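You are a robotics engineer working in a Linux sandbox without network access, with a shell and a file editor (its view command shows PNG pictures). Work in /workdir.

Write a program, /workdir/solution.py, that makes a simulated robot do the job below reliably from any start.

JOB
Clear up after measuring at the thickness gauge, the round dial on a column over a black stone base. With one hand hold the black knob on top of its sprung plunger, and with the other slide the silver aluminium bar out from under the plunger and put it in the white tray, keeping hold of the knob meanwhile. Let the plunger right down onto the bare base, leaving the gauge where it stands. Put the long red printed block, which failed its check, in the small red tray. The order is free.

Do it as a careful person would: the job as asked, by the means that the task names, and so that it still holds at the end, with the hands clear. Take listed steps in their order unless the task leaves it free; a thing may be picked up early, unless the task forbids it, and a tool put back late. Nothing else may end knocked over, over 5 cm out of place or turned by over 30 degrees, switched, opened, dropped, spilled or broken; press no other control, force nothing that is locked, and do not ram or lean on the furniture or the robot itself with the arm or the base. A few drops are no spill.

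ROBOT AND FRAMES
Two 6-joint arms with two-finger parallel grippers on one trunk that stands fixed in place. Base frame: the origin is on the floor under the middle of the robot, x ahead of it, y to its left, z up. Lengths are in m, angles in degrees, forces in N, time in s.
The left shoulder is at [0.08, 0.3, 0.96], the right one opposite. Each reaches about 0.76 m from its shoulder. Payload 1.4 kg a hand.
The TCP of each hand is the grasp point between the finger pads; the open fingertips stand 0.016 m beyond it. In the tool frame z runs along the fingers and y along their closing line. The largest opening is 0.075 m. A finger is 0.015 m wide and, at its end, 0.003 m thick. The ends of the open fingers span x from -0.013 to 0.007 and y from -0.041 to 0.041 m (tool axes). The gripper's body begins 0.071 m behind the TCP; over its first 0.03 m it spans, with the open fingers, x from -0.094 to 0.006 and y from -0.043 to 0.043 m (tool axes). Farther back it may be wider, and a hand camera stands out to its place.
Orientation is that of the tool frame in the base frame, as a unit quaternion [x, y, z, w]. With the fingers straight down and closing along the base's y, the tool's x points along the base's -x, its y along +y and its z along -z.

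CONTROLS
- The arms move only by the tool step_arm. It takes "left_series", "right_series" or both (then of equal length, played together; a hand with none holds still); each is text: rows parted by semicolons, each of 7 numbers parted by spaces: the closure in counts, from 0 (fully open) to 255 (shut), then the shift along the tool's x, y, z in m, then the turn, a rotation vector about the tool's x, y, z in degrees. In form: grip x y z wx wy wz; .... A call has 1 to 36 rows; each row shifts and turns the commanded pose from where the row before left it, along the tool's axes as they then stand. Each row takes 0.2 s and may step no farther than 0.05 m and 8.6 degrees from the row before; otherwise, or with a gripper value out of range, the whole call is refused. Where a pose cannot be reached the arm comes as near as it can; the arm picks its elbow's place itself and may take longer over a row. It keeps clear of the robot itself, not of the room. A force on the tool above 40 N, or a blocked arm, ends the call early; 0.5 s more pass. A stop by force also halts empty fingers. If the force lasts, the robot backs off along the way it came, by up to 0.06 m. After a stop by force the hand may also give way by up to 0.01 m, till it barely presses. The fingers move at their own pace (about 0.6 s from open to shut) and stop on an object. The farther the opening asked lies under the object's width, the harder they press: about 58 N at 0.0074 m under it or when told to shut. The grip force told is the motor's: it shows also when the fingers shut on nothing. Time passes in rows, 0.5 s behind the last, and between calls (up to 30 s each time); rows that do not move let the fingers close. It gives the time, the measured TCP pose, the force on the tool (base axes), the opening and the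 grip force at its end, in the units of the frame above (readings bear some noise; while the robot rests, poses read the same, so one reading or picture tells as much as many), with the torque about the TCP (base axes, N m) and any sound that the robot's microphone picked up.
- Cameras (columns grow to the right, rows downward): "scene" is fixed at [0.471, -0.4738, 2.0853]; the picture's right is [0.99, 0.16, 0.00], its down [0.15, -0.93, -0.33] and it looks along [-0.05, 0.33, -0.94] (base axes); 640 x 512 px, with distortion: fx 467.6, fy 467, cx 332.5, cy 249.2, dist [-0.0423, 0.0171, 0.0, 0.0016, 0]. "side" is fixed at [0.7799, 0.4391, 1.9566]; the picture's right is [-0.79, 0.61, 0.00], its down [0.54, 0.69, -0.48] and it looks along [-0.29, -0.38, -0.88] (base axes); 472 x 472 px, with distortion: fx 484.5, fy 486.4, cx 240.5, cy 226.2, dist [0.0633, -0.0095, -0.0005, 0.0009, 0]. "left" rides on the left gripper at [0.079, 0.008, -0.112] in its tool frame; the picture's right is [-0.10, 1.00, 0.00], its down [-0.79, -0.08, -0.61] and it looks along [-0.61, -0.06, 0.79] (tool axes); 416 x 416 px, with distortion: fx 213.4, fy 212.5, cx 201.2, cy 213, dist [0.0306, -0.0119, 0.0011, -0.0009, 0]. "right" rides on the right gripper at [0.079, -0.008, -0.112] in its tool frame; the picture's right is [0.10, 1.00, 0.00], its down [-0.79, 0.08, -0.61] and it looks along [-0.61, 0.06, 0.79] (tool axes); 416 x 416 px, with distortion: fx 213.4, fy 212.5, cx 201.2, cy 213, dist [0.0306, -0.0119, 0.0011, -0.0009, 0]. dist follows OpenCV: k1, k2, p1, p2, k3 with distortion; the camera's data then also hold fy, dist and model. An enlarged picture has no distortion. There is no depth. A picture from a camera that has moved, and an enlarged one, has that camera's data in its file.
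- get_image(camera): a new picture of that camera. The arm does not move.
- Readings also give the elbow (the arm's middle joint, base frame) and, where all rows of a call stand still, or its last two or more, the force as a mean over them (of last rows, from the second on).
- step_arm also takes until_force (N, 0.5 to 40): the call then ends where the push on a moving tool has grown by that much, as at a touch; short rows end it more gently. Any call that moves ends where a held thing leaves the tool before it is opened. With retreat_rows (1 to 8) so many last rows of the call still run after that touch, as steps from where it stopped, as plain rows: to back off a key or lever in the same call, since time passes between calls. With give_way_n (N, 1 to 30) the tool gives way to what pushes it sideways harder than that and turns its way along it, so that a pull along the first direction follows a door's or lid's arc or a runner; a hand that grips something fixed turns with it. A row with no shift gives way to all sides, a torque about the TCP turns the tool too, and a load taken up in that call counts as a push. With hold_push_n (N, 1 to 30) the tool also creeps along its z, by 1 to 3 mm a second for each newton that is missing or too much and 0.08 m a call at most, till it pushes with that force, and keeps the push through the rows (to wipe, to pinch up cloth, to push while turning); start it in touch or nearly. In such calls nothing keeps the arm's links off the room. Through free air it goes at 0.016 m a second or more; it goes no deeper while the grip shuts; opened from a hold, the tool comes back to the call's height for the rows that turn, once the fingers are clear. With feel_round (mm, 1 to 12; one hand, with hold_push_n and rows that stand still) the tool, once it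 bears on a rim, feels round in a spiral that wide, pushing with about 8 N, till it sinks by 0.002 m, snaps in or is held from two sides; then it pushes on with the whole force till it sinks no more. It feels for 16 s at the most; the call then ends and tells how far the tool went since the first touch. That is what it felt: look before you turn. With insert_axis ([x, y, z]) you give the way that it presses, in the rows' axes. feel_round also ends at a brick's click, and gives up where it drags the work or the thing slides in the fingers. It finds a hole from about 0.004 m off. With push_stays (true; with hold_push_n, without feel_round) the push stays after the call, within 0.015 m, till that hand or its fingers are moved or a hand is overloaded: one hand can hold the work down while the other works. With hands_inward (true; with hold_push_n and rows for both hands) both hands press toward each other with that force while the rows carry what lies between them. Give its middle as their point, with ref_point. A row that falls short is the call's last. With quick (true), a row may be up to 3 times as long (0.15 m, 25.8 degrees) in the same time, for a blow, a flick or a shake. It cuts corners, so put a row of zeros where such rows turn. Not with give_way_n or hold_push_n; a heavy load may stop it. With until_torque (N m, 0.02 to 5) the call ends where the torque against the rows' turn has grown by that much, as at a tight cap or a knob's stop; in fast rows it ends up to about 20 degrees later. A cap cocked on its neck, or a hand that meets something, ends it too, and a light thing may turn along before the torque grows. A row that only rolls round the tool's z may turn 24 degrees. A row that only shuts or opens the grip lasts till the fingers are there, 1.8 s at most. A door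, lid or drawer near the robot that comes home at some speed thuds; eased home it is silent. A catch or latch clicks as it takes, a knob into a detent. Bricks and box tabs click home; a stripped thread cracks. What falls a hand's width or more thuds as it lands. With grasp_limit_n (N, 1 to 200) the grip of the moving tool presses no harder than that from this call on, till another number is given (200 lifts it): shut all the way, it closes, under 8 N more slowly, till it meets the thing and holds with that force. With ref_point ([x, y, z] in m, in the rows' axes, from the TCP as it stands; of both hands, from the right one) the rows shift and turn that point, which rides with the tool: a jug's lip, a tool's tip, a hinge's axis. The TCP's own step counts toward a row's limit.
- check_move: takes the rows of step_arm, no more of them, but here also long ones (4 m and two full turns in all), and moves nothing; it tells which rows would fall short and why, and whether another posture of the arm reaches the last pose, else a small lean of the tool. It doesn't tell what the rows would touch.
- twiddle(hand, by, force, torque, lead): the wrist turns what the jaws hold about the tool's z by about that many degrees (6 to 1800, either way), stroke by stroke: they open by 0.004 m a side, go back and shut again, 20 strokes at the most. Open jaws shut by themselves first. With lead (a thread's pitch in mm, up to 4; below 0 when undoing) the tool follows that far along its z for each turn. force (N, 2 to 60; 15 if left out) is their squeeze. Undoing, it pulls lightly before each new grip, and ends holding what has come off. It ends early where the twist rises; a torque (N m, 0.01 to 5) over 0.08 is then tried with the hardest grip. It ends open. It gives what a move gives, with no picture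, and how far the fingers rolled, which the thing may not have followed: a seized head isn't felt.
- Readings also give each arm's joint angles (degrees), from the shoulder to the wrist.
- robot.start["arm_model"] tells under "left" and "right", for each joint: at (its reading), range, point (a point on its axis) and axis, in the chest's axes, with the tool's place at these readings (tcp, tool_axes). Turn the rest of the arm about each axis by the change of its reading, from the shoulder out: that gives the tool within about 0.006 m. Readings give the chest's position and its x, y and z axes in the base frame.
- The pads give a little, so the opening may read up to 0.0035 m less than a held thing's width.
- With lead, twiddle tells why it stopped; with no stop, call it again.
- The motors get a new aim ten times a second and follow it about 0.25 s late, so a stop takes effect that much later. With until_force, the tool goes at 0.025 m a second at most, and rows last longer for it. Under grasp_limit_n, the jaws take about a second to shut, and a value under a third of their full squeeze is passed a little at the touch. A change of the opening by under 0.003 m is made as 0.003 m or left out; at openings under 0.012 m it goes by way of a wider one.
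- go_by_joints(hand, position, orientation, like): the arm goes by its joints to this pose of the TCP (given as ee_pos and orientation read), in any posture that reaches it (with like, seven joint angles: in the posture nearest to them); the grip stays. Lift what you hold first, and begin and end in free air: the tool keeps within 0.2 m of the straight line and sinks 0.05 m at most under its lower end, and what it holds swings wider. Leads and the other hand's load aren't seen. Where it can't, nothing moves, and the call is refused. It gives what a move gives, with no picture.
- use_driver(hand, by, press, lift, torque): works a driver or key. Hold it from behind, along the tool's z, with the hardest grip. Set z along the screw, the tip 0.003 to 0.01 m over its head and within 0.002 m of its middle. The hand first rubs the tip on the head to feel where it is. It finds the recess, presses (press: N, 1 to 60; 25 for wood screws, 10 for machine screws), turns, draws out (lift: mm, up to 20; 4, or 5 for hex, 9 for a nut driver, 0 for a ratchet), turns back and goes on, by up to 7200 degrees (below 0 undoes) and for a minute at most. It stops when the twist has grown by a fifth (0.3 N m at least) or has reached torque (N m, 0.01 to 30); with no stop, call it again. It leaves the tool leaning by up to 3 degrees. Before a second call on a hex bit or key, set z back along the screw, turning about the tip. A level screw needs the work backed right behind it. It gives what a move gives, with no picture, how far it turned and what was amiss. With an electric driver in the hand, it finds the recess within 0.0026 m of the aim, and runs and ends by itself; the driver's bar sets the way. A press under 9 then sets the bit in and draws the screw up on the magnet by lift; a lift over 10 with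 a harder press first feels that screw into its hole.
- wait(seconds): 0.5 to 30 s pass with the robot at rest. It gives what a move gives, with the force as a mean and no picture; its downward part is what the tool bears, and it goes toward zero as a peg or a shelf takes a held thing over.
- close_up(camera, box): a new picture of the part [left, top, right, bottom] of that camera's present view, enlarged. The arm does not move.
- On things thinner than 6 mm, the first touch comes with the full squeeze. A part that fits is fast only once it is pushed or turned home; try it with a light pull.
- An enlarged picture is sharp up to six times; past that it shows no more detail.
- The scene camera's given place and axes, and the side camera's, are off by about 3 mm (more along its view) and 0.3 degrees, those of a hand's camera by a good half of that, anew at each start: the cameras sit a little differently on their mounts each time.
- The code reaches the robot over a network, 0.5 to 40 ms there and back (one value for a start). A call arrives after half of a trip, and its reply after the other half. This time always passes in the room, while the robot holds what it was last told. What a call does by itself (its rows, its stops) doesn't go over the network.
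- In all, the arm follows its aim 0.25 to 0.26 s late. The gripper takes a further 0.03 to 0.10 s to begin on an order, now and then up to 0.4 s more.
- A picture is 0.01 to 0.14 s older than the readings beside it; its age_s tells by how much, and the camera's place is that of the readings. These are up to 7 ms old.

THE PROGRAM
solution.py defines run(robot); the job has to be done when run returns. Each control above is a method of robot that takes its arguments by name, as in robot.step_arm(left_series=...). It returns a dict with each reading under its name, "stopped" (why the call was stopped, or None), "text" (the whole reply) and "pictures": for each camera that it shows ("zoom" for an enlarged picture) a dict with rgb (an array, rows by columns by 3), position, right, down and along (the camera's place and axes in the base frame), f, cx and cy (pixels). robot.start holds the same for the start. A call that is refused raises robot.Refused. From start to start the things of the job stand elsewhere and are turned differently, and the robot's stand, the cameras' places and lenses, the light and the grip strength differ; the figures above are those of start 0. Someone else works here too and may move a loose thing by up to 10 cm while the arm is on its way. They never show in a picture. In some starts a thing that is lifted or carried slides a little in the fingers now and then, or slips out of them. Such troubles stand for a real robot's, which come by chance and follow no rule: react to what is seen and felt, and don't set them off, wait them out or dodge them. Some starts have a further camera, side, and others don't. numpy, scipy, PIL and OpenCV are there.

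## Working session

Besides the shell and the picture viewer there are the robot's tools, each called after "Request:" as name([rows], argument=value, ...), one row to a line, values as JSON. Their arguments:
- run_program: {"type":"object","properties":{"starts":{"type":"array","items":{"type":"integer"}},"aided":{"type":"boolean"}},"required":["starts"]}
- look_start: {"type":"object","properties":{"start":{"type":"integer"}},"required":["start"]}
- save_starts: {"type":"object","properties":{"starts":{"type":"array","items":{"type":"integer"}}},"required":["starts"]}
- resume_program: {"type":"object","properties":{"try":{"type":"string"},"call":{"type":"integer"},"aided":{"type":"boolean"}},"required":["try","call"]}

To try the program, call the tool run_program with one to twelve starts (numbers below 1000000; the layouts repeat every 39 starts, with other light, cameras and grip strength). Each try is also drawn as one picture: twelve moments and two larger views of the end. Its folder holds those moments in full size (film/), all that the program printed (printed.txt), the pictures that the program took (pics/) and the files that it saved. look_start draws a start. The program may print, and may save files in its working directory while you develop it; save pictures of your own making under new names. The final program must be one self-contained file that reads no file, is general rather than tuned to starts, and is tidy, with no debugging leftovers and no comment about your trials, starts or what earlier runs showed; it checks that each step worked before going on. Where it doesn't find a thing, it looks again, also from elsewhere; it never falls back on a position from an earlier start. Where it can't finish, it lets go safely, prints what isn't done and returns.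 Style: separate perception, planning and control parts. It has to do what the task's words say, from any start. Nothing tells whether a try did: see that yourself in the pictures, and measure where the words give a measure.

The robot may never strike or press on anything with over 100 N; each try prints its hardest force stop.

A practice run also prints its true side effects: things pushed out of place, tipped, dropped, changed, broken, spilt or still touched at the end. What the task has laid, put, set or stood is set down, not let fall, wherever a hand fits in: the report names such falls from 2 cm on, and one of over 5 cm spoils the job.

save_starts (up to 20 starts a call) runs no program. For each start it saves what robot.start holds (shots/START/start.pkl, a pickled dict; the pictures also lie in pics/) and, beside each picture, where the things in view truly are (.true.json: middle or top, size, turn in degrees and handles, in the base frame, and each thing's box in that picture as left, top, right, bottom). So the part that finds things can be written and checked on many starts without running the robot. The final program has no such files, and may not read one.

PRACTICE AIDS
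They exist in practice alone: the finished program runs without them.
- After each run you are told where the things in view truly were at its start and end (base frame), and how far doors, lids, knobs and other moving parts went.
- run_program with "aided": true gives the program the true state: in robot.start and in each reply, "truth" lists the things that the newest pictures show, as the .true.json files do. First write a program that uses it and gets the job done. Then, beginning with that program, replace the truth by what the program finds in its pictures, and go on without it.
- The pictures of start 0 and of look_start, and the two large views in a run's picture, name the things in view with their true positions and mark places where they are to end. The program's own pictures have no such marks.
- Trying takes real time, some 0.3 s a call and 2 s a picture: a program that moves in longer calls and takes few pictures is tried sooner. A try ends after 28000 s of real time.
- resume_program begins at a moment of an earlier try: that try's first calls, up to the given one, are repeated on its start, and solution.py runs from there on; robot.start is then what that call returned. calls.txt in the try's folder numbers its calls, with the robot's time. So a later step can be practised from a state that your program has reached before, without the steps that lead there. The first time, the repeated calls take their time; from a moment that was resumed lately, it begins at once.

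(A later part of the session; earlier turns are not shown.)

View /workdir/runs/083_start943/film.png

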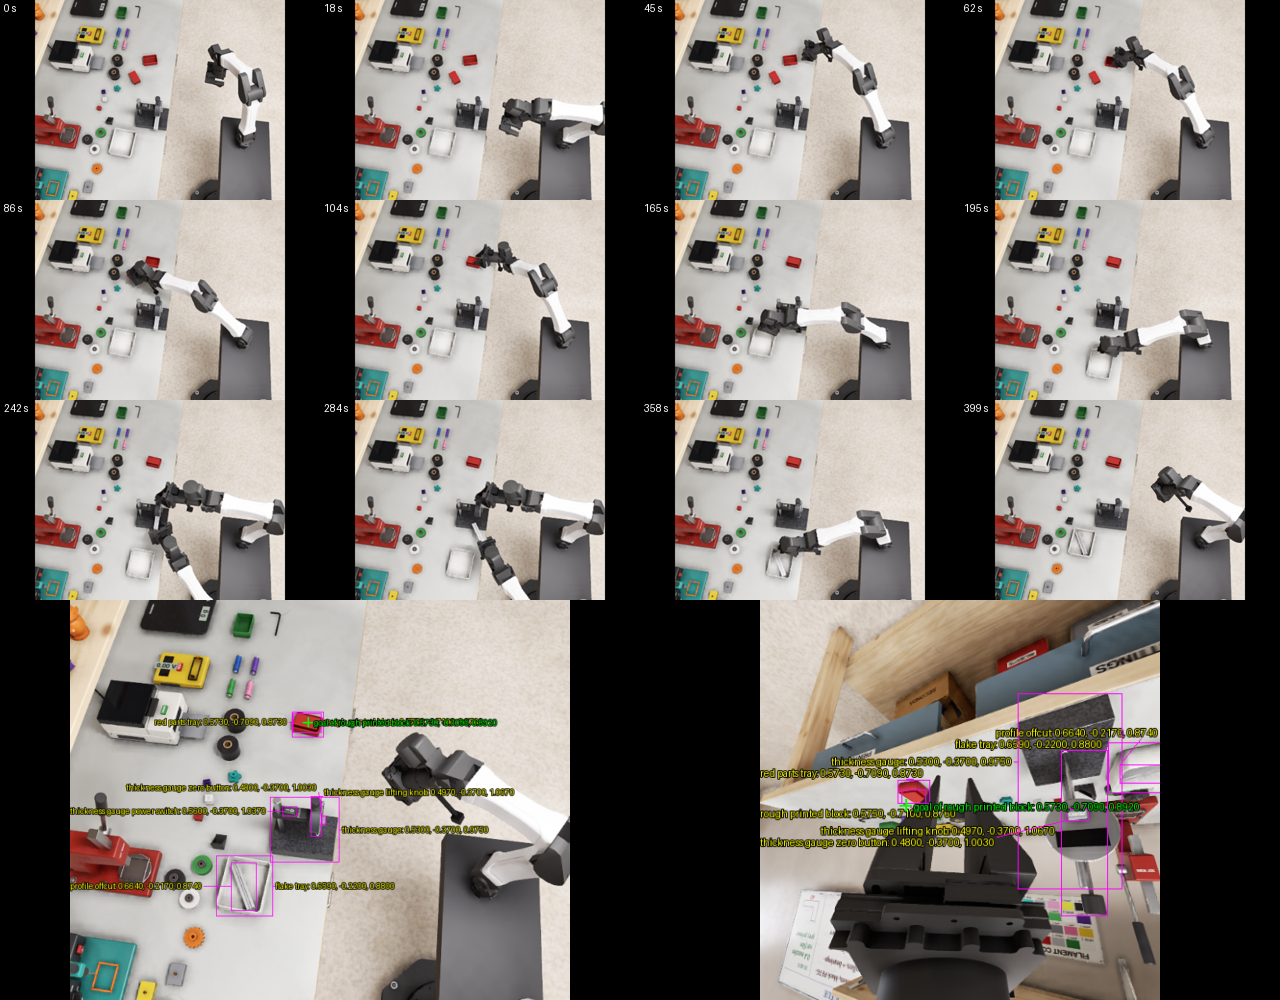

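View /workdir/runs/083_start940/film.png

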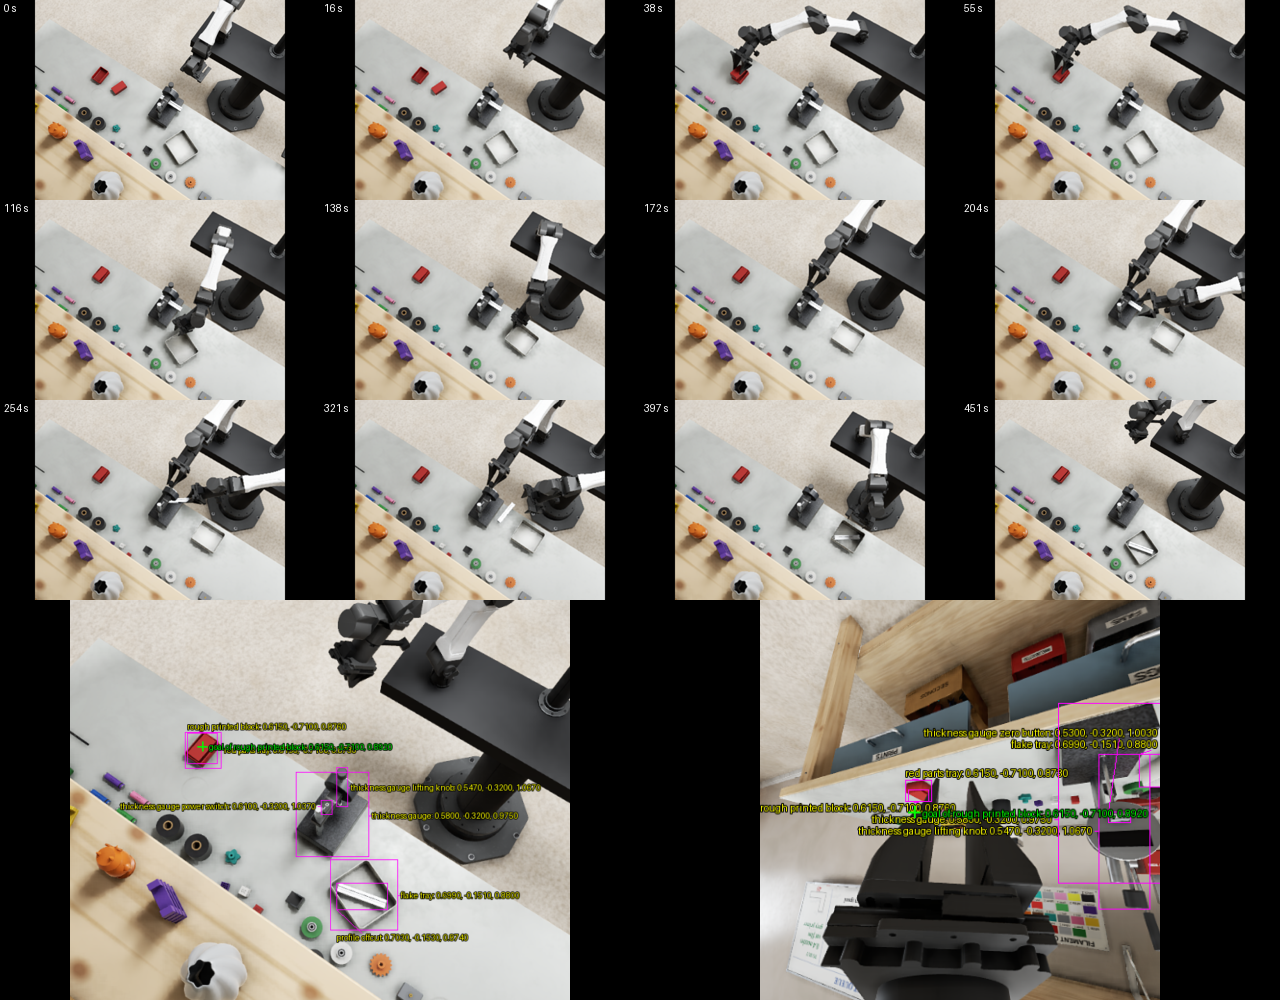

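Request:
run_program(starts=[944,945,946,947,948,949,950,951,952,953,954,955])

```text
start 944: the program ran to its end; ended at 178 s after 152 calls; force stops 0; side effects: none; picture: runs/084_start944/film.png
truly, at the start (base frame, m): thickness gauge lifting knob middle [0.497, 0.03, 1.087], slid to 0.0195 (shut 0.0, open 0.04); profile offcut middle [0.502, 0.04, 0.91], turned -90.0 degrees; flake tray middle [0.586, 0.23, 0.88], turned -61.0 degrees; rough printed block middle [0.529, -0.163, 0.872], turned 106.0 degrees; red parts tray middle [0.586, -0.379, 0.873], turned -69.0 degrees; thickness gauge middle [0.53, 0.03, 0.975], turned -90.0 degrees; thickness gauge zero button middle [0.48, 0.03, 1.003], slid to -0.0 (shut 0.0, open 0.003); assembly bench prints drawer middle [0.646, -0.42, 0.745], slid to 0.0 (shut 0.0, open 0.33); assembly bench fittings drawer middle [0.646, 0.13, 0.745], slid to 0.0 (shut 0.0, open 0.33); thickness gauge power switch middle [0.56, 0.03, 1.037], turned to -12.0 degrees (shut -12.0, open 12.0); printed gear middle [0.76, 0.32, 0.869], turned -90.0 degrees; ribbon roll middle [0.78, -0.29, 0.881], turned -90.0 degrees; battery cell middle [0.765, -0.41, 0.869], turned -90.0 degrees; ribbon roll middle [0.78, -0.2, 0.881], turned -90.0 degrees; printed knob middle [0.75, -0.12, 0.871], turned -90.0 degrees; printed housing middle [0.78, 0.41, 0.869], turned -90.0 degrees
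truly, at the end (base frame, m): thickness gauge lifting knob middle [0.497, 0.03, 1.067], slid to -0.0 (shut 0.0, open 0.04); profile offcut middle [0.589, 0.231, 0.874], turned -7.0 degrees; flake tray middle [0.586, 0.23, 0.88], turned -61.0 degrees; rough printed block middle [0.585, -0.38, 0.876], turned 20.0 degrees; red parts tray middle [0.585, -0.379, 0.873], turned -70.0 degrees; assembly bench prints drawer middle [0.646, -0.42, 0.745], slid to 0.0 (shut 0.0, open 0.33); thickness gauge zero button middle [0.48, 0.03, 1.003], slid to -0.0 (shut 0.0, open 0.003)
truly, parts that move: thickness gauge lifting knob slides from 0 (shut) to 40 (open) mm: 19.5 at the start, -0 to 32.4 on the way, -0 at the end; thickness gauge zero button slides from 0 (shut) to 3 (open) mm: -0 at the start, -0 to -0 on the way, -0 at the end; assembly bench prints drawer slides from 0 (shut) to 330 (open) mm: 0 at the start, 0 to 0 on the way, 0 at the end; assembly bench fittings drawer slides from 0 (shut) to 330 (open) mm: 0 at the start, 0 to 0 on the way, 0 at the end; thickness gauge power switch turns from -12 (shut) to 12 (open) degrees: -12 at the start, -12 to -12 on the way, -12 at the end; cell tester cradle spring contact slides from 0 (shut) to 5 (open) mm: -0 at the start, -0 to -0 on the way, -0 at the end; second printed roller bearing slides from 0 (shut) to 6 (open) mm: 0 at the start, 0 to 0 on the way, 0 at the end; first printed roller bearing slides from 0 (shut) to 6 (open) mm: 0 at the start, 0 to 0 on the way, 0 at the end

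start 945: the program ran to its end; ended at 184 s after 160 calls; force stops 0; side effects: none; picture: runs/084_start945/film.png
truly, at the start (base frame, m): thickness gauge lifting knob middle [0.497, 0.03, 1.087], slid to 0.0195 (shut 0.0, open 0.04); profile offcut middle [0.502, 0.04, 0.91], turned -90.0 degrees; flake tray middle [0.597, 0.24, 0.88], turned -29.0 degrees; rough printed block middle [0.59, -0.21, 0.872], turned 160.0 degrees; red parts tray middle [0.544, -0.462, 0.873], turned 17.0 degrees; thickness gauge middle [0.53, 0.03, 0.975], turned -90.0 degrees; thickness gauge zero button middle [0.48, 0.03, 1.003], slid to -0.0 (shut 0.0, open 0.003); assembly bench prints drawer middle [0.646, -0.42, 0.745], slid to 0.0 (shut 0.0, open 0.33); assembly bench fittings drawer middle [0.646, 0.13, 0.745], slid to 0.0 (shut 0.0, open 0.33); thickness gauge power switch middle [0.56, 0.03, 1.037], turned to -12.0 degrees (shut -12.0, open 12.0); printed gear middle [0.76, 0.32, 0.869], turned -90.0 degrees; ribbon roll middle [0.78, -0.29, 0.881], turned -90.0 degrees; battery cell middle [0.765, -0.41, 0.869], turned -90.0 degrees; ribbon roll middle [0.78, -0.2, 0.881], turned -90.0 degrees; printed knob middle [0.75, -0.12, 0.871], turned -90.0 degrees; printed housing middle [0.78, 0.41, 0.869], turned -90.0 degrees
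truly, at the end (base frame, m): thickness gauge lifting knob middle [0.497, 0.03, 1.067], slid to -0.0 (shut 0.0, open 0.04); profile offcut middle [0.603, 0.242, 0.874], turned 25.0 degrees; flake tray middle [0.597, 0.24, 0.88], turned -29.0 degrees; rough printed block middle [0.546, -0.462, 0.876], turned 106.0 degrees; red parts tray middle [0.547, -0.461, 0.873], turned 16.0 degrees; assembly bench prints drawer middle [0.646, -0.42, 0.745], slid to 0.0 (shut 0.0, open 0.33)
truly, parts that move: thickness gauge lifting knob slides from 0 (shut) to 40 (open) mm: 19.5 at the start, -0 to 31.6 on the way, -0 at the end; thickness gauge zero button slides from 0 (shut) to 3 (open) mm: -0 at the start, -0 to -0 on the way, -0 at the end; assembly bench prints drawer slides from 0 (shut) to 330 (open) mm: 0 at the start, 0 to 0 on the way, 0 at the end; assembly bench fittings drawer slides from 0 (shut) to 330 (open) mm: 0 at the start, 0 to 0 on the way, 0 at the end; thickness gauge power switch turns from -12 (shut) to 12 (open) degrees: -12 at the start, -12 to -12 on the way, -12 at the end; cell tester cradle spring contact slides from 0 (shut) to 5 (open) mm: -0 at the start, -0 to -0 on the way, -0 at the end; second printed roller bearing slides from 0 (shut) to 6 (open) mm: 0 at the start, 0 to 0 on the way, 0 at the end; first printed roller bearing slides from 0 (shut) to 6 (open) mm: 0 at the start, 0 to 0 on the way, 0 at the end

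start 946: the program ran to its end; ended at 440 s after 318 calls; force stops 0; side effects: none; picture: runs/084_start946/film.png
truly, at the start (base frame, m): thickness gauge lifting knob middle [0.514, -0.33, 1.087], slid to 0.0195 (shut 0.0, open 0.04); profile offcut middle [0.525, -0.327, 0.91], turned -135.0 degrees; flake tray middle [0.774, -0.243, 0.88], turned -105.0 degrees; rough printed block middle [0.342, -0.53, 0.872], turned -74.0 degrees; red parts tray middle [0.387, -0.694, 0.873], turned 164.0 degrees; thickness gauge zero button middle [0.502, -0.319, 1.003], slid to -0.0 (shut 0.0, open 0.003); thickness gauge middle [0.537, -0.354, 0.975], turned -135.0 degrees; thickness gauge power switch middle [0.558, -0.374, 1.037], turned to -12.0 degrees (shut -12.0, open 12.0); assembly bench fittings drawer middle [0.69, -0.365, 0.745], slid to 0.0 (shut 0.0, open 0.33); printed knob middle [0.587, -0.615, 0.871], turned -135.0 degrees
truly, at the end (base frame, m): thickness gauge lifting knob middle [0.514, -0.33, 1.067], slid to -0.0 (shut 0.0, open 0.04); profile offcut middle [0.746, -0.234, 0.874], turned -170.0 degrees; flake tray middle [0.743, -0.235, 0.88], turned -115.0 degrees; rough printed block middle [0.393, -0.695, 0.876], turned -109.0 degrees; red parts tray middle [0.393, -0.696, 0.873], turned 160.0 degrees; thickness gauge zero button middle [0.502, -0.318, 1.003], slid to -0.0 (shut 0.0, open 0.003); thickness gauge power switch middle [0.558, -0.374, 1.037], turned to -12.0 degrees (shut -12.0, open 12.0); thickness gauge middle [0.537, -0.353, 0.975], turned -135.0 degrees; printed knob middle [0.587, -0.615, 0.871], turned -135.0 degrees; ribbon roll middle [0.552, -0.693, 0.881], turned -135.0 degrees; ribbon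 roll middle [0.488, -0.757, 0.881], turned -135.0 degrees; assembly bench prints drawer middle [0.301, -0.753, 0.745], slid to 0.0 (shut 0.0, open 0.33); battery cell middle [0.392, -0.831, 0.869], turned -135.0 degrees; layer-shifted test cube middle [0.679, -0.596, 0.87], turned -126.0 degrees; unfinished test cube middle [0.658, -0.643, 0.867], turned -117.0 degrees
truly, parts that move: thickness gauge lifting knob slides from 0 (shut) to 40 (open) mm: 19.5 at the start, 0 to 26.9 on the way, -0 at the end; thickness gauge zero button slides from 0 (shut) to 3 (open) mm: -0 at the start, -0 to -0 on the way, -0 at the end; thickness gauge power switch turns from -12 (shut) to 12 (open) degrees: -12 at the start, -12 to -12 on the way, -12 at the end; assembly bench fittings drawer slides from 0 (shut) to 330 (open) mm: 0 at the start, 0 to 0 on the way, 0 at the end; assembly bench prints drawer slides from 0 (shut) to 330 (open) mm: 0 at the start, 0 to 0 on the way, 0 at the end; tag printer print button slides from 0 (shut) to 3 (open) mm: -0 at the start, -0 to -0 on the way, -0 at the end; first printed roller bearing slides from 0 (shut) to 6 (open) mm: 0 at the start, 0 to 0 on the way, 0 at the end; second printed roller bearing slides from 0 (shut) to 6 (open) mm: 0 at the start, 0 to 0 on the way, 0 at the end

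start 947: the program ran to its end; ended at 189 s after 156 calls; force stops 0; side effects: none; picture: runs/084_start947/film.png
truly, at the start (base frame, m): thickness gauge lifting knob middle [0.497, 0.03, 1.087], slid to 0.0195 (shut 0.0, open 0.04); profile offcut middle [0.502, 0.04, 0.91], turned -90.0 degrees; flake tray middle [0.629, 0.212, 0.88], turned -33.0 degrees; rough printed block middle [0.609, -0.094, 0.872], turned 47.0 degrees; red parts tray middle [0.568, -0.402, 0.873], turned -78.0 degrees; thickness gauge middle [0.53, 0.03, 0.975], turned -90.0 degrees; thickness gauge zero button middle [0.48, 0.03, 1.003], slid to -0.0 (shut 0.0, open 0.003); assembly bench prints drawer middle [0.646, -0.42, 0.745], slid to 0.0 (shut 0.0, open 0.33); assembly bench fittings drawer middle [0.646, 0.13, 0.745], slid to 0.0 (shut 0.0, open 0.33); thickness gauge power switch middle [0.56, 0.03, 1.037], turned to -12.0 degrees (shut -12.0, open 12.0); printed gear middle [0.76, 0.32, 0.869], turned -90.0 degrees; ribbon roll middle [0.78, -0.29, 0.881], turned -90.0 degrees; battery cell middle [0.765, -0.41, 0.869], turned -90.0 degrees; ribbon roll middle [0.78, -0.2, 0.881], turned -90.0 degrees; printed housing middle [0.78, 0.41, 0.869], turned -90.0 degrees; printed knob middle [0.75, -0.12, 0.871], turned -90.0 degrees
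truly, at the end (base frame, m): thickness gauge lifting knob middle [0.497, 0.03, 1.067], slid to -0.0 (shut 0.0, open 0.04); profile offcut middle [0.631, 0.214, 0.874], turned 27.0 degrees; flake tray middle [0.629, 0.212, 0.88], turned -33.0 degrees; rough printed block middle [0.567, -0.403, 0.876], turned 11.0 degrees; red parts tray middle [0.568, -0.402, 0.873], turned -78.0 degrees; assembly bench prints drawer middle [0.646, -0.42, 0.745], slid to 0.0 (shut 0.0, open 0.33); thickness gauge zero button middle [0.48, 0.03, 1.003], slid to -0.0 (shut 0.0, open 0.003)
truly, parts that move: thickness gauge lifting knob slides from 0 (shut) to 40 (open) mm: 19.5 at the start, -0 to 31.7 on the way, -0 at the end; thickness gauge zero button slides from 0 (shut) to 3 (open) mm: -0 at the start, -0 to -0 on the way, -0 at the end; assembly bench prints drawer slides from 0 (shut) to 330 (open) mm: 0 at the start, 0 to 0 on the way, 0 at the end; assembly bench fittings drawer slides from 0 (shut) to 330 (open) mm: 0 at the start, 0 to 0 on the way, 0 at the end; thickness gauge power switch turns from -12 (shut) to 12 (open) degrees: -12 at the start, -12 to -12 on the way, -12 at the end; second printed roller bearing slides from 0 (shut) to 6 (open) mm: 0 at the start, 0 to 0 on the way, 0 at the end; first printed roller bearing slides from 0 (shut) to 6 (open) mm: 0 at the start, 0 to 0 on the way, 0 at the end; third printed roller bearing slides from 0 (shut) to 6 (open) mm: 0 at the start, 0 to 0 on the way, 0 at the end

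start 948: the program ran to its end; ended at 225 s after 173 calls; force stops 0; side effects: none; picture: runs/084_start948/film.png
truly, at the start (base frame, m): thickness gauge lifting knob middle [0.497, 0.03, 1.087], slid to 0.0195 (shut 0.0, open 0.04); profile offcut middle [0.502, 0.04, 0.91], turned -90.0 degrees; flake tray middle [0.637, 0.346, 0.88], turned -78.0 degrees; rough printed block middle [0.545, -0.214, 0.872], turned -180.0 degrees; red parts tray middle [0.541, -0.359, 0.873], turned -6.0 degrees; thickness gauge middle [0.53, 0.03, 0.975], turned -90.0 degrees; thickness gauge zero button middle [0.48, 0.03, 1.003], slid to -0.0 (shut 0.0, open 0.003); assembly bench prints drawer middle [0.646, -0.42, 0.745], slid to 0.0 (shut 0.0, open 0.33); assembly bench fittings drawer middle [0.646, 0.13, 0.745], slid to 0.0 (shut 0.0, open 0.33); thickness gauge power switch middle [0.56, 0.03, 1.037], turned to -12.0 degrees (shut -12.0, open 12.0); printed gear middle [0.76, 0.32, 0.869], turned -90.0 degrees; ribbon roll middle [0.78, -0.29, 0.881], turned -90.0 degrees; battery cell middle [0.765, -0.41, 0.869], turned -90.0 degrees; ribbon roll middle [0.78, -0.2, 0.881], turned -90.0 degrees; printed knob middle [0.75, -0.12, 0.871], turned -90.0 degrees; printed housing middle [0.78, 0.41, 0.869], turned -90.0 degrees
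truly, at the end (base frame, m): thickness gauge lifting knob middle [0.497, 0.03, 1.067], slid to -0.0 (shut 0.0, open 0.04); profile offcut middle [0.638, 0.347, 0.874], turned -17.0 degrees; flake tray middle [0.637, 0.346, 0.88], turned -78.0 degrees; rough printed block middle [0.545, -0.36, 0.876], turned 88.0 degrees; red parts tray middle [0.544, -0.359, 0.873], turned -4.0 degrees; assembly bench prints drawer middle [0.646, -0.42, 0.745], slid to 0.0 (shut 0.0, open 0.33); thickness gauge zero button middle [0.48, 0.03, 1.003], slid to -0.0 (shut 0.0, open 0.003)
truly, parts that move: thickness gauge lifting knob slides from 0 (shut) to 40 (open) mm: 19.5 at the start, -0 to 31.1 on the way, -0 at the end; thickness gauge zero button slides from 0 (shut) to 3 (open) mm: -0 at the start, -0 to -0 on the way, -0 at the end; assembly bench prints drawer slides from 0 (shut) to 330 (open) mm: 0 at the start, 0 to 0 on the way, 0 at the end; assembly bench fittings drawer slides from 0 (shut) to 330 (open) mm: 0 at the start, 0 to 0 on the way, 0 at the end; thickness gauge power switch turns from -12 (shut) to 12 (open) degrees: -12 at the start, -12 to -12 on the way, -12 at the end; second printed roller bearing slides from 0 (shut) to 6 (open) mm: 0 at the start, 0 to 0 on the way, 0 at the end; first printed roller bearing slides from 0 (shut) to 6 (open) mm: 0 at the start, 0 to 0 on the way, 0 at the end; third printed roller bearing slides from 0 (shut) to 6 (open) mm: 0 at the start, 0 to 0 on the way, 0 at the end

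start 949: the program ran to its end; ended at 62 s after 61 calls; force stops 0; side effects: none; picture: runs/084_start949/film.png
truly, at the start (base frame, m): thickness gauge lifting knob middle [0.655, -0.401, 1.087], slid to 0.0195 (shut 0.0, open 0.04); profile offcut middle [0.666, -0.398, 0.91], turned -135.0 degrees; flake tray middle [0.827, -0.245, 0.88], turned -109.0 degrees; rough printed block middle [0.41, -0.683, 0.872], turned 41.0 degrees; red parts tray middle [0.508, -0.791, 0.873], turned 133.0 degrees; thickness gauge zero button middle [0.644, -0.389, 1.003], slid to -0.0 (shut 0.0, open 0.003); thickness gauge middle [0.679, -0.424, 0.975], turned -135.0 degrees; thickness gauge power switch middle [0.7, -0.445, 1.037], turned to -12.0 degrees (shut -12.0, open 12.0)
truly, at the end (base frame, m): thickness gauge lifting knob middle [0.655, -0.401, 1.087], slid to 0.0195 (shut 0.0, open 0.04); profile offcut middle [0.666, -0.398, 0.91], turned -135.0 degrees; flake tray middle [0.827, -0.245, 0.88], turned -109.0 degrees; rough printed block middle [0.506, -0.784, 0.876], turned 45.0 degrees; red parts tray middle [0.507, -0.782, 0.873], turned 135.0 degrees; thickness gauge zero button middle [0.644, -0.389, 1.003], slid to -0.0 (shut 0.0, open 0.003); thickness gauge middle [0.679, -0.424, 0.975], turned -135.0 degrees; thickness gauge power switch middle [0.7, -0.445, 1.037], turned to -12.0 degrees (shut -12.0, open 12.0)
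truly, parts that move: thickness gauge lifting knob slides from 0 (shut) to 40 (open) mm: 19.5 at the start, 19.5 to 19.5 on the way, 19.5 at the end; thickness gauge zero button slides from 0 (shut) to 3 (open) mm: -0 at the start, -0 to -0 on the way, -0 at the end; thickness gauge power switch turns from -12 (shut) to 12 (open) degrees: -12 at the start, -12 to -12 on the way, -12 at the end; assembly bench prints drawer slides from 0 (shut) to 330 (open) mm: 0 at the start, 0 to 0 on the way, 0 at the end; tag printer power switch turns from -12 (shut) to 12 (open) degrees: -12 at the start, -12 to -12 on the way, -12 at the end; tag printer print button slides from 0 (shut) to 3 (open) mm: -0 at the start, -0 to -0 on the way, -0 at the end; cell tester cradle spring contact slides from 0 (shut) to 5 (open) mm: -0 at the start, -0 to -0 on the way, -0 at the end
Not done: clearing the gauge, because the hands cannot reach both the knob and the bar.

start 950: the program ran to its end; ended at 186 s after 152 calls; force stops 0; side effects: none; picture: runs/084_start950/film.png
truly, at the start (base frame, m): thickness gauge lifting knob middle [0.497, -0.02, 1.087], slid to 0.0195 (shut 0.0, open 0.04); profile offcut middle [0.502, -0.01, 0.91], turned -90.0 degrees; flake tray middle [0.525, 0.32, 0.88], turned 105.0 degrees; rough printed block middle [0.578, -0.208, 0.872], turned -82.0 degrees; red parts tray middle [0.56, -0.471, 0.873], turned 167.0 degrees; thickness gauge middle [0.53, -0.02, 0.975], turned -90.0 degrees; thickness gauge zero button middle [0.48, -0.02, 1.003], slid to -0.0 (shut 0.0, open 0.003); assembly bench prints drawer middle [0.646, -0.47, 0.745], slid to 0.0 (shut 0.0, open 0.33); thickness gauge power switch middle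 [0.56, -0.02, 1.037], turned to -12.0 degrees (shut -12.0, open 12.0); assembly bench fittings drawer middle [0.646, 0.08, 0.745], slid to 0.0 (shut 0.0, open 0.33); printed gear middle [0.76, 0.27, 0.869], turned -90.0 degrees; printed knob middle [0.75, -0.17, 0.871], turned -90.0 degrees; ribbon roll middle [0.78, -0.34, 0.881], turned -90.0 degrees; ribbon roll middle [0.78, -0.25, 0.881], turned -90.0 degrees; printed housing middle [0.78, 0.36, 0.869], turned -90.0 degrees; battery cell middle [0.765, -0.46, 0.869], turned -90.0 degrees
truly, at the end (base frame, m): thickness gauge lifting knob middle [0.497, -0.02, 1.067], slid to -0.0 (shut 0.0, open 0.04); profile offcut middle [0.527, 0.319, 0.874], turned -22.0 degrees; flake tray middle [0.525, 0.32, 0.88], turned 105.0 degrees; rough printed block middle [0.562, -0.473, 0.876], turned -105.0 degrees; red parts tray middle [0.564, -0.471, 0.873], turned 165.0 degrees; assembly bench prints drawer middle [0.646, -0.47, 0.745], slid to 0.0 (shut 0.0, open 0.33); thickness gauge zero button middle [0.48, -0.02, 1.003], slid to -0.0 (shut 0.0, open 0.003)
truly, parts that move: thickness gauge lifting knob slides from 0 (shut) to 40 (open) mm: 19.5 at the start, -0 to 33 on the way, -0 at the end; thickness gauge zero button slides from 0 (shut) to 3 (open) mm: -0 at the start, -0 to -0 on the way, -0 at the end; assembly bench prints drawer slides from 0 (shut) to 330 (open) mm: 0 at the start, 0 to 0 on the way, 0 at the end; thickness gauge power switch turns from -12 (shut) to 12 (open) degrees: -12 at the start, -12 to -12 on the way, -12 at the end; assembly bench fittings drawer slides from 0 (shut) to 330 (open) mm: 0 at the start, 0 to 0 on the way, 0 at the end; cell tester cradle spring contact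 slides from 0 (shut) to 5 (open) mm: -0 at the start, -0 to -0 on the way, -0 at the end; second printed roller bearing slides from 0 (shut) to 6 (open) mm: 0 at the start, 0 to 0 on the way, 0 at the end; first printed roller bearing slides from 0 (shut) to 6 (open) mm: 0 at the start, 0 to 0 on the way, 0 at the end

start 951: the program ran to its end; ended at 170 s after 151 calls; force stops 0; side effects: none; picture: runs/084_start951/film.png
truly, at the start (base frame, m): thickness gauge lifting knob middle [0.497, 0.08, 1.087], slid to 0.0195 (shut 0.0, open 0.04); profile offcut middle [0.502, 0.09, 0.91], turned -90.0 degrees; flake tray middle [0.526, 0.38, 0.88], turned 68.0 degrees; rough printed block middle [0.641, -0.085, 0.872], turned 30.0 degrees; red parts tray middle [0.546, -0.327, 0.873], turned -75.0 degrees; thickness gauge middle [0.53, 0.08, 0.975], turned -90.0 degrees; thickness gauge zero button middle [0.48, 0.08, 1.003], slid to -0.0 (shut 0.0, open 0.003); assembly bench prints drawer middle [0.646, -0.37, 0.745], slid to 0.0 (shut 0.0, open 0.33); assembly bench fittings drawer middle [0.646, 0.18, 0.745], slid to 0.0 (shut 0.0, open 0.33); thickness gauge power switch middle [0.56, 0.08, 1.037], turned to -12.0 degrees (shut -12.0, open 12.0); printed gear middle [0.76, 0.37, 0.869], turned -90.0 degrees; battery cell middle [0.765, -0.36, 0.869], turned -90.0 degrees; ribbon roll middle [0.78, -0.24, 0.881], turned -90.0 degrees; printed bracket middle [0.75, 0.12, 0.877], turned -90.0 degrees; first printed roller bearing middle [0.79, 0.28, 0.879], slid to 0.0 (shut 0.0, open 0.006); printed roller middle [0.79, 0.28, 0.868], turned -90.0 degrees
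truly, at the end (base frame, m): thickness gauge lifting knob middle [0.497, 0.08, 1.067], slid to -0.0 (shut 0.0, open 0.04); profile offcut middle [0.53, 0.381, 0.874], turned 13.0 degrees; flake tray middle [0.526, 0.38, 0.88], turned 68.0 degrees; rough printed block middle [0.546, -0.329, 0.876], turned 18.0 degrees; red parts tray middle [0.546, -0.328, 0.873], turned -74.0 degrees; thickness gauge zero button middle [0.48, 0.08, 1.003], slid to -0.0 (shut 0.0, open 0.003); thickness gauge middle [0.53, 0.08, 0.975], turned -90.0 degrees; thickness gauge power switch middle [0.56, 0.08, 1.037], turned to -12.0 degrees (shut -12.0, open 12.0); assembly bench prints drawer middle [0.646, -0.37, 0.745], slid to 0.0 (shut 0.0, open 0.33)
truly, parts that move: thickness gauge lifting knob slides from 0 (shut) to 40 (open) mm: 19.5 at the start, -0 to 33.7 on the way, -0 at the end; thickness gauge zero button slides from 0 (shut) to 3 (open) mm: -0 at the start, -0 to -0 on the way, -0 at the end; assembly bench prints drawer slides from 0 (shut) to 330 (open) mm: 0 at the start, 0 to 0 on the way, 0 at the end; assembly bench fittings drawer slides from 0 (shut) to 330 (open) mm: 0 at the start, 0 to 0 on the way, 0 at the end; thickness gauge power switch turns from -12 (shut) to 12 (open) degrees: -12 at the start, -12 to -12 on the way, -12 at the end; first printed roller bearing slides from 0 (shut) to 6 (open) mm: 0 at the start, 0 to 0 on the way, 0 at the end; second printed roller bearing slides from 0 (shut) to 6 (open) mm: 0 at the start, 0 to 0 on the way, 0 at the end; third printed roller bearing slides from 0 (shut) to 6 (open) mm: 0 at the start, 0 to 0 on the way, 0 at the end

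start 952: the program ran to its end; ended at 176 s after 149 calls; force stops 0; side effects: none; picture: runs/084_start952/film.png
truly, at the start (base frame, m): thickness gauge lifting knob middle [0.547, 0.08, 1.087], slid to 0.0195 (shut 0.0, open 0.04); profile offcut middle [0.552, 0.09, 0.91], turned -90.0 degrees; flake tray middle [0.555, 0.403, 0.88], turned 107.0 degrees; rough printed block middle [0.576, -0.189, 0.872], turned 139.0 degrees; red parts tray middle [0.697, -0.198, 0.873], turned 77.0 degrees; thickness gauge zero button middle [0.53, 0.08, 1.003], slid to -0.0 (shut 0.0, open 0.003); thickness gauge middle [0.58, 0.08, 0.975], turned -90.0 degrees; assembly bench prints drawer middle [0.696, -0.37, 0.745], slid to 0.0 (shut 0.0, open 0.33); thickness gauge power switch middle [0.61, 0.08, 1.037], turned to -12.0 degrees (shut -12.0, open 12.0); assembly bench fittings drawer middle [0.696, 0.18, 0.745], slid to 0.0 (shut 0.0, open 0.33); printed gear middle [0.81, 0.37, 0.869], turned -90.0 degrees; battery cell middle [0.815, -0.36, 0.869], turned -90.0 degrees; ribbon roll middle [0.83, -0.24, 0.881], turned -90.0 degrees; printed bracket middle [0.8, 0.12, 0.877], turned -90.0 degrees; first printed roller bearing middle [0.84, 0.28, 0.879], slid to 0.0 (shut 0.0, open 0.006); printed roller middle [0.84, 0.28, 0.868], turned -90.0 degrees
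truly, at the end (base frame, m): thickness gauge lifting knob middle [0.547, 0.08, 1.067], slid to -0.0 (shut 0.0, open 0.04); profile offcut middle [0.559, 0.404, 0.874], turned -13.0 degrees; flake tray middle [0.555, 0.403, 0.88], turned 107.0 degrees; rough printed block middle [0.7, -0.199, 0.876], turned 167.0 degrees; red parts tray middle [0.698, -0.198, 0.873], turned 77.0 degrees; thickness gauge zero button middle [0.53, 0.08, 1.003], slid to -0.0 (shut 0.0, open 0.003)
truly, parts that move: thickness gauge lifting knob slides from 0 (shut) to 40 (open) mm: 19.5 at the start, -0 to 32.3 on the way, -0 at the end; thickness gauge zero button slides from 0 (shut) to 3 (open) mm: -0 at the start, -0 to -0 on the way, -0 at the end; assembly bench prints drawer slides from 0 (shut) to 330 (open) mm: 0 at the start, 0 to 0 on the way, 0 at the end; thickness gauge power switch turns from -12 (shut) to 12 (open) degrees: -12 at the start, -12 to -12 on the way, -12 at the end; assembly bench fittings drawer slides from 0 (shut) to 330 (open) mm: 0 at the start, 0 to 0 on the way, 0 at the end; first printed roller bearing slides from 0 (shut) to 6 (open) mm: 0 at the start, 0 to 0 on the way, 0 at the end; second printed roller bearing slides from 0 (shut) to 6 (open) mm: 0 at the start, 0 to 0 on the way, 0 at the end; third printed roller bearing slides from 0 (shut) to 6 (open) mm: 0 at the start, 0 to 0 on the way, 0 at the end

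start 953: the program ran to its end; ended at 82 s after 65 calls; force stops 0; side effects: none; picture: runs/084_start953/film.png
truly, at the start (base frame, m): thickness gauge lifting knob middle [0.597, -0.37, 1.087], slid to 0.0195 (shut 0.0, open 0.04); profile offcut middle [0.602, -0.36, 0.91], turned -90.0 degrees; flake tray middle [0.656, -0.075, 0.88], turned 99.0 degrees; rough printed block middle [0.704, -0.662, 0.872], turned -157.0 degrees; red parts tray middle [0.592, -0.74, 0.873], turned 117.0 degrees; assembly bench swatches drawer middle [0.746, 0.28, 0.745], slid to 0.0 (shut 0.0, open 0.33)
truly, at the end (base frame, m): thickness gauge lifting knob middle [0.597, -0.37, 1.087], slid to 0.0195 (shut 0.0, open 0.04); profile offcut middle [0.602, -0.36, 0.91], turned -90.0 degrees; flake tray middle [0.656, -0.075, 0.88], turned 99.0 degrees; rough printed block middle [0.704, -0.662, 0.872], turned -157.0 degrees; red parts tray middle [0.592, -0.74, 0.873], turned 117.0 degrees; thickness gauge zero button middle [0.58, -0.37, 1.003], slid to -0.0 (shut 0.0, open 0.003); thickness gauge middle [0.63, -0.37, 0.975], turned -90.0 degrees; thickness gauge power switch middle [0.66, -0.37, 1.037], turned to -12.0 degrees (shut -12.0, open 12.0)
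truly, parts that move: thickness gauge lifting knob slides from 0 (shut) to 40 (open) mm: 19.5 at the start, 19.5 to 19.5 on the way, 19.5 at the end; assembly bench swatches drawer slides from 0 (shut) to 330 (open) mm: 0 at the start, 0 to 0 on the way, 0 at the end; thickness gauge zero button slides from 0 (shut) to 3 (open) mm: -0 at the start, -0 to -0 on the way, -0 at the end; thickness gauge power switch turns from -12 (shut) to 12 (open) degrees: -12 at the start, -12 to -12 on the way, -12 at the end; assembly bench prints drawer slides from 0 (shut) to 330 (open) mm: 0 at the start, 0 to 0 on the way, 0 at the end
Not done: putting the block in the red tray, because the block is out of reach.
Not done: clearing the gauge, because the hands cannot reach both the knob and the bar.

start 954: the program ran to its end; ended at 178 s after 150 calls; force stops 0; side effects: none; picture: runs/084_start954/film.png
truly, at the start (base frame, m): thickness gauge lifting knob middle [0.497, 0.03, 1.087], slid to 0.0195 (shut 0.0, open 0.04); profile offcut middle [0.502, 0.04, 0.91], turned -90.0 degrees; flake tray middle [0.682, 0.194, 0.88], turned 178.0 degrees; rough printed block middle [0.561, -0.161, 0.872], turned 48.0 degrees; red parts tray middle [0.61, -0.265, 0.873], turned -57.0 degrees; thickness gauge middle [0.53, 0.03, 0.975], turned -90.0 degrees; thickness gauge zero button middle [0.48, 0.03, 1.003], slid to -0.0 (shut 0.0, open 0.003); assembly bench prints drawer middle [0.646, -0.42, 0.745], slid to 0.0 (shut 0.0, open 0.33); assembly bench fittings drawer middle [0.646, 0.13, 0.745], slid to 0.0 (shut 0.0, open 0.33); thickness gauge power switch middle [0.56, 0.03, 1.037], turned to -12.0 degrees (shut -12.0, open 12.0); printed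 gear middle [0.76, 0.32, 0.869], turned -90.0 degrees; ribbon roll middle [0.78, -0.29, 0.881], turned -90.0 degrees; battery cell middle [0.765, -0.41, 0.869], turned -90.0 degrees; ribbon roll middle [0.78, -0.2, 0.881], turned -90.0 degrees; printed knob middle [0.75, -0.12, 0.871], turned -90.0 degrees; printed housing middle [0.78, 0.41, 0.869], turned -90.0 degrees
truly, at the end (base frame, m): thickness gauge lifting knob middle [0.497, 0.03, 1.067], slid to -0.0 (shut 0.0, open 0.04); profile offcut middle [0.682, 0.189, 0.874], turned -56.0 degrees; flake tray middle [0.682, 0.194, 0.88], turned 178.0 degrees; rough printed block middle [0.609, -0.263, 0.876], turned 33.0 degrees; red parts tray middle [0.608, -0.262, 0.873], turned -55.0 degrees; assembly bench prints drawer middle [0.646, -0.42, 0.745], slid to 0.0 (shut 0.0, open 0.33); thickness gauge zero button middle [0.48, 0.03, 1.003], slid to -0.0 (shut 0.0, open 0.003)
truly, parts that move: thickness gauge lifting knob slides from 0 (shut) to 40 (open) mm: 19.5 at the start, -0 to 31.6 on the way, -0 at the end; thickness gauge zero button slides from 0 (shut) to 3 (open) mm: -0 at the start, -0 to -0 on the way, -0 at the end; assembly bench prints drawer slides from 0 (shut) to 330 (open) mm: 0 at the start, 0 to 0 on the way, 0 at the end; assembly bench fittings drawer slides from 0 (shut) to 330 (open) mm: 0 at the start, 0 to 0 on the way, 0 at the end; thickness gauge power switch turns from -12 (shut) to 12 (open) degrees: -12 at the start, -12 to -12 on the way, -12 at the end; second printed roller bearing slides from 0 (shut) to 6 (open) mm: 0 at the start, 0 to 0 on the way, 0 at the end; first printed roller bearing slides from 0 (shut) to 6 (open) mm: 0 at the start, 0 to 0 on the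 way, 0 at the end; third printed roller bearing slides from 0 (shut) to 6 (open) mm: 0 at the start, 0 to 0 on the way, 0 at the end

start 955: the program ran to its end; ended at 345 s after 242 calls; force stops 0; side effects: none; picture: runs/084_start955/film.png
truly, at the start (base frame, m): thickness gauge lifting knob middle [0.497, -0.02, 1.087], slid to 0.0195 (shut 0.0, open 0.04); profile offcut middle [0.502, -0.01, 0.91], turned -90.0 degrees; flake tray middle [0.582, 0.236, 0.88], turned -84.0 degrees; rough printed block middle [0.646, -0.352, 0.872], turned 164.0 degrees; red parts tray middle [0.607, -0.247, 0.873], turned 15.0 degrees; thickness gauge middle [0.53, -0.02, 0.975], turned -90.0 degrees; thickness gauge zero button middle [0.48, -0.02, 1.003], slid to -0.0 (shut 0.0, open 0.003); assembly bench prints drawer middle [0.646, -0.47, 0.745], slid to 0.0 (shut 0.0, open 0.33); thickness gauge power switch middle [0.56, -0.02, 1.037], turned to -12.0 degrees (shut -12.0, open 12.0); assembly bench fittings drawer middle [0.646, 0.08, 0.745], slid to 0.0 (shut 0.0, open 0.33); printed gear middle [0.76, 0.27, 0.869], turned -90.0 degrees; printed knob middle [0.75, -0.17, 0.871], turned -90.0 degrees; ribbon roll middle [0.78, -0.34, 0.881], turned -90.0 degrees; ribbon roll middle [0.78, -0.25, 0.881], turned -90.0 degrees; printed housing middle [0.78, 0.36, 0.869], turned -90.0 degrees; battery cell middle [0.765, -0.46, 0.869], turned -90.0 degrees
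truly, at the end (base frame, m): thickness gauge lifting knob middle [0.497, -0.02, 1.067], slid to -0.0 (shut 0.0, open 0.04); profile offcut middle [0.583, 0.237, 0.874], turned -30.0 degrees; flake tray middle [0.582, 0.236, 0.88], turned -85.0 degrees; rough printed block middle [0.609, -0.248, 0.876], turned -77.0 degrees; red parts tray middle [0.61, -0.245, 0.873], turned 14.0 degrees; assembly bench prints drawer middle [0.646, -0.47, 0.745], slid to 0.0 (shut 0.0, open 0.33)
truly, parts that move: thickness gauge lifting knob slides from 0 (shut) to 40 (open) mm: 19.5 at the start, 0 to 30.9 on the way, -0 at the end; thickness gauge zero button slides from 0 (shut) to 3 (open) mm: -0 at the start, -0 to -0 on the way, -0 at the end; assembly bench prints drawer slides from 0 (shut) to 330 (open) mm: 0 at the start, 0 to 0 on the way, 0 at the end; thickness gauge power switch turns from -12 (shut) to 12 (open) degrees: -12 at the start, -12 to -12 on the way, -12 at the end; assembly bench fittings drawer slides from 0 (shut) to 330 (open) mm: 0 at the start, 0 to 0 on the way, 0 at the end; cell tester cradle spring contact slides from 0 (shut) to 5 (open) mm: -0 at the start, -0 to -0 on the way, -0 at the end; second printed roller bearing slides from 0 (shut) to 6 (open) mm: 0 at the start, 0 to 0 on the way, 0 at the end; first printed roller bearing slides from 0 (shut) to 6 (open) mm: 0 at the start, 0 to 0 on the way, 0 at the end
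```

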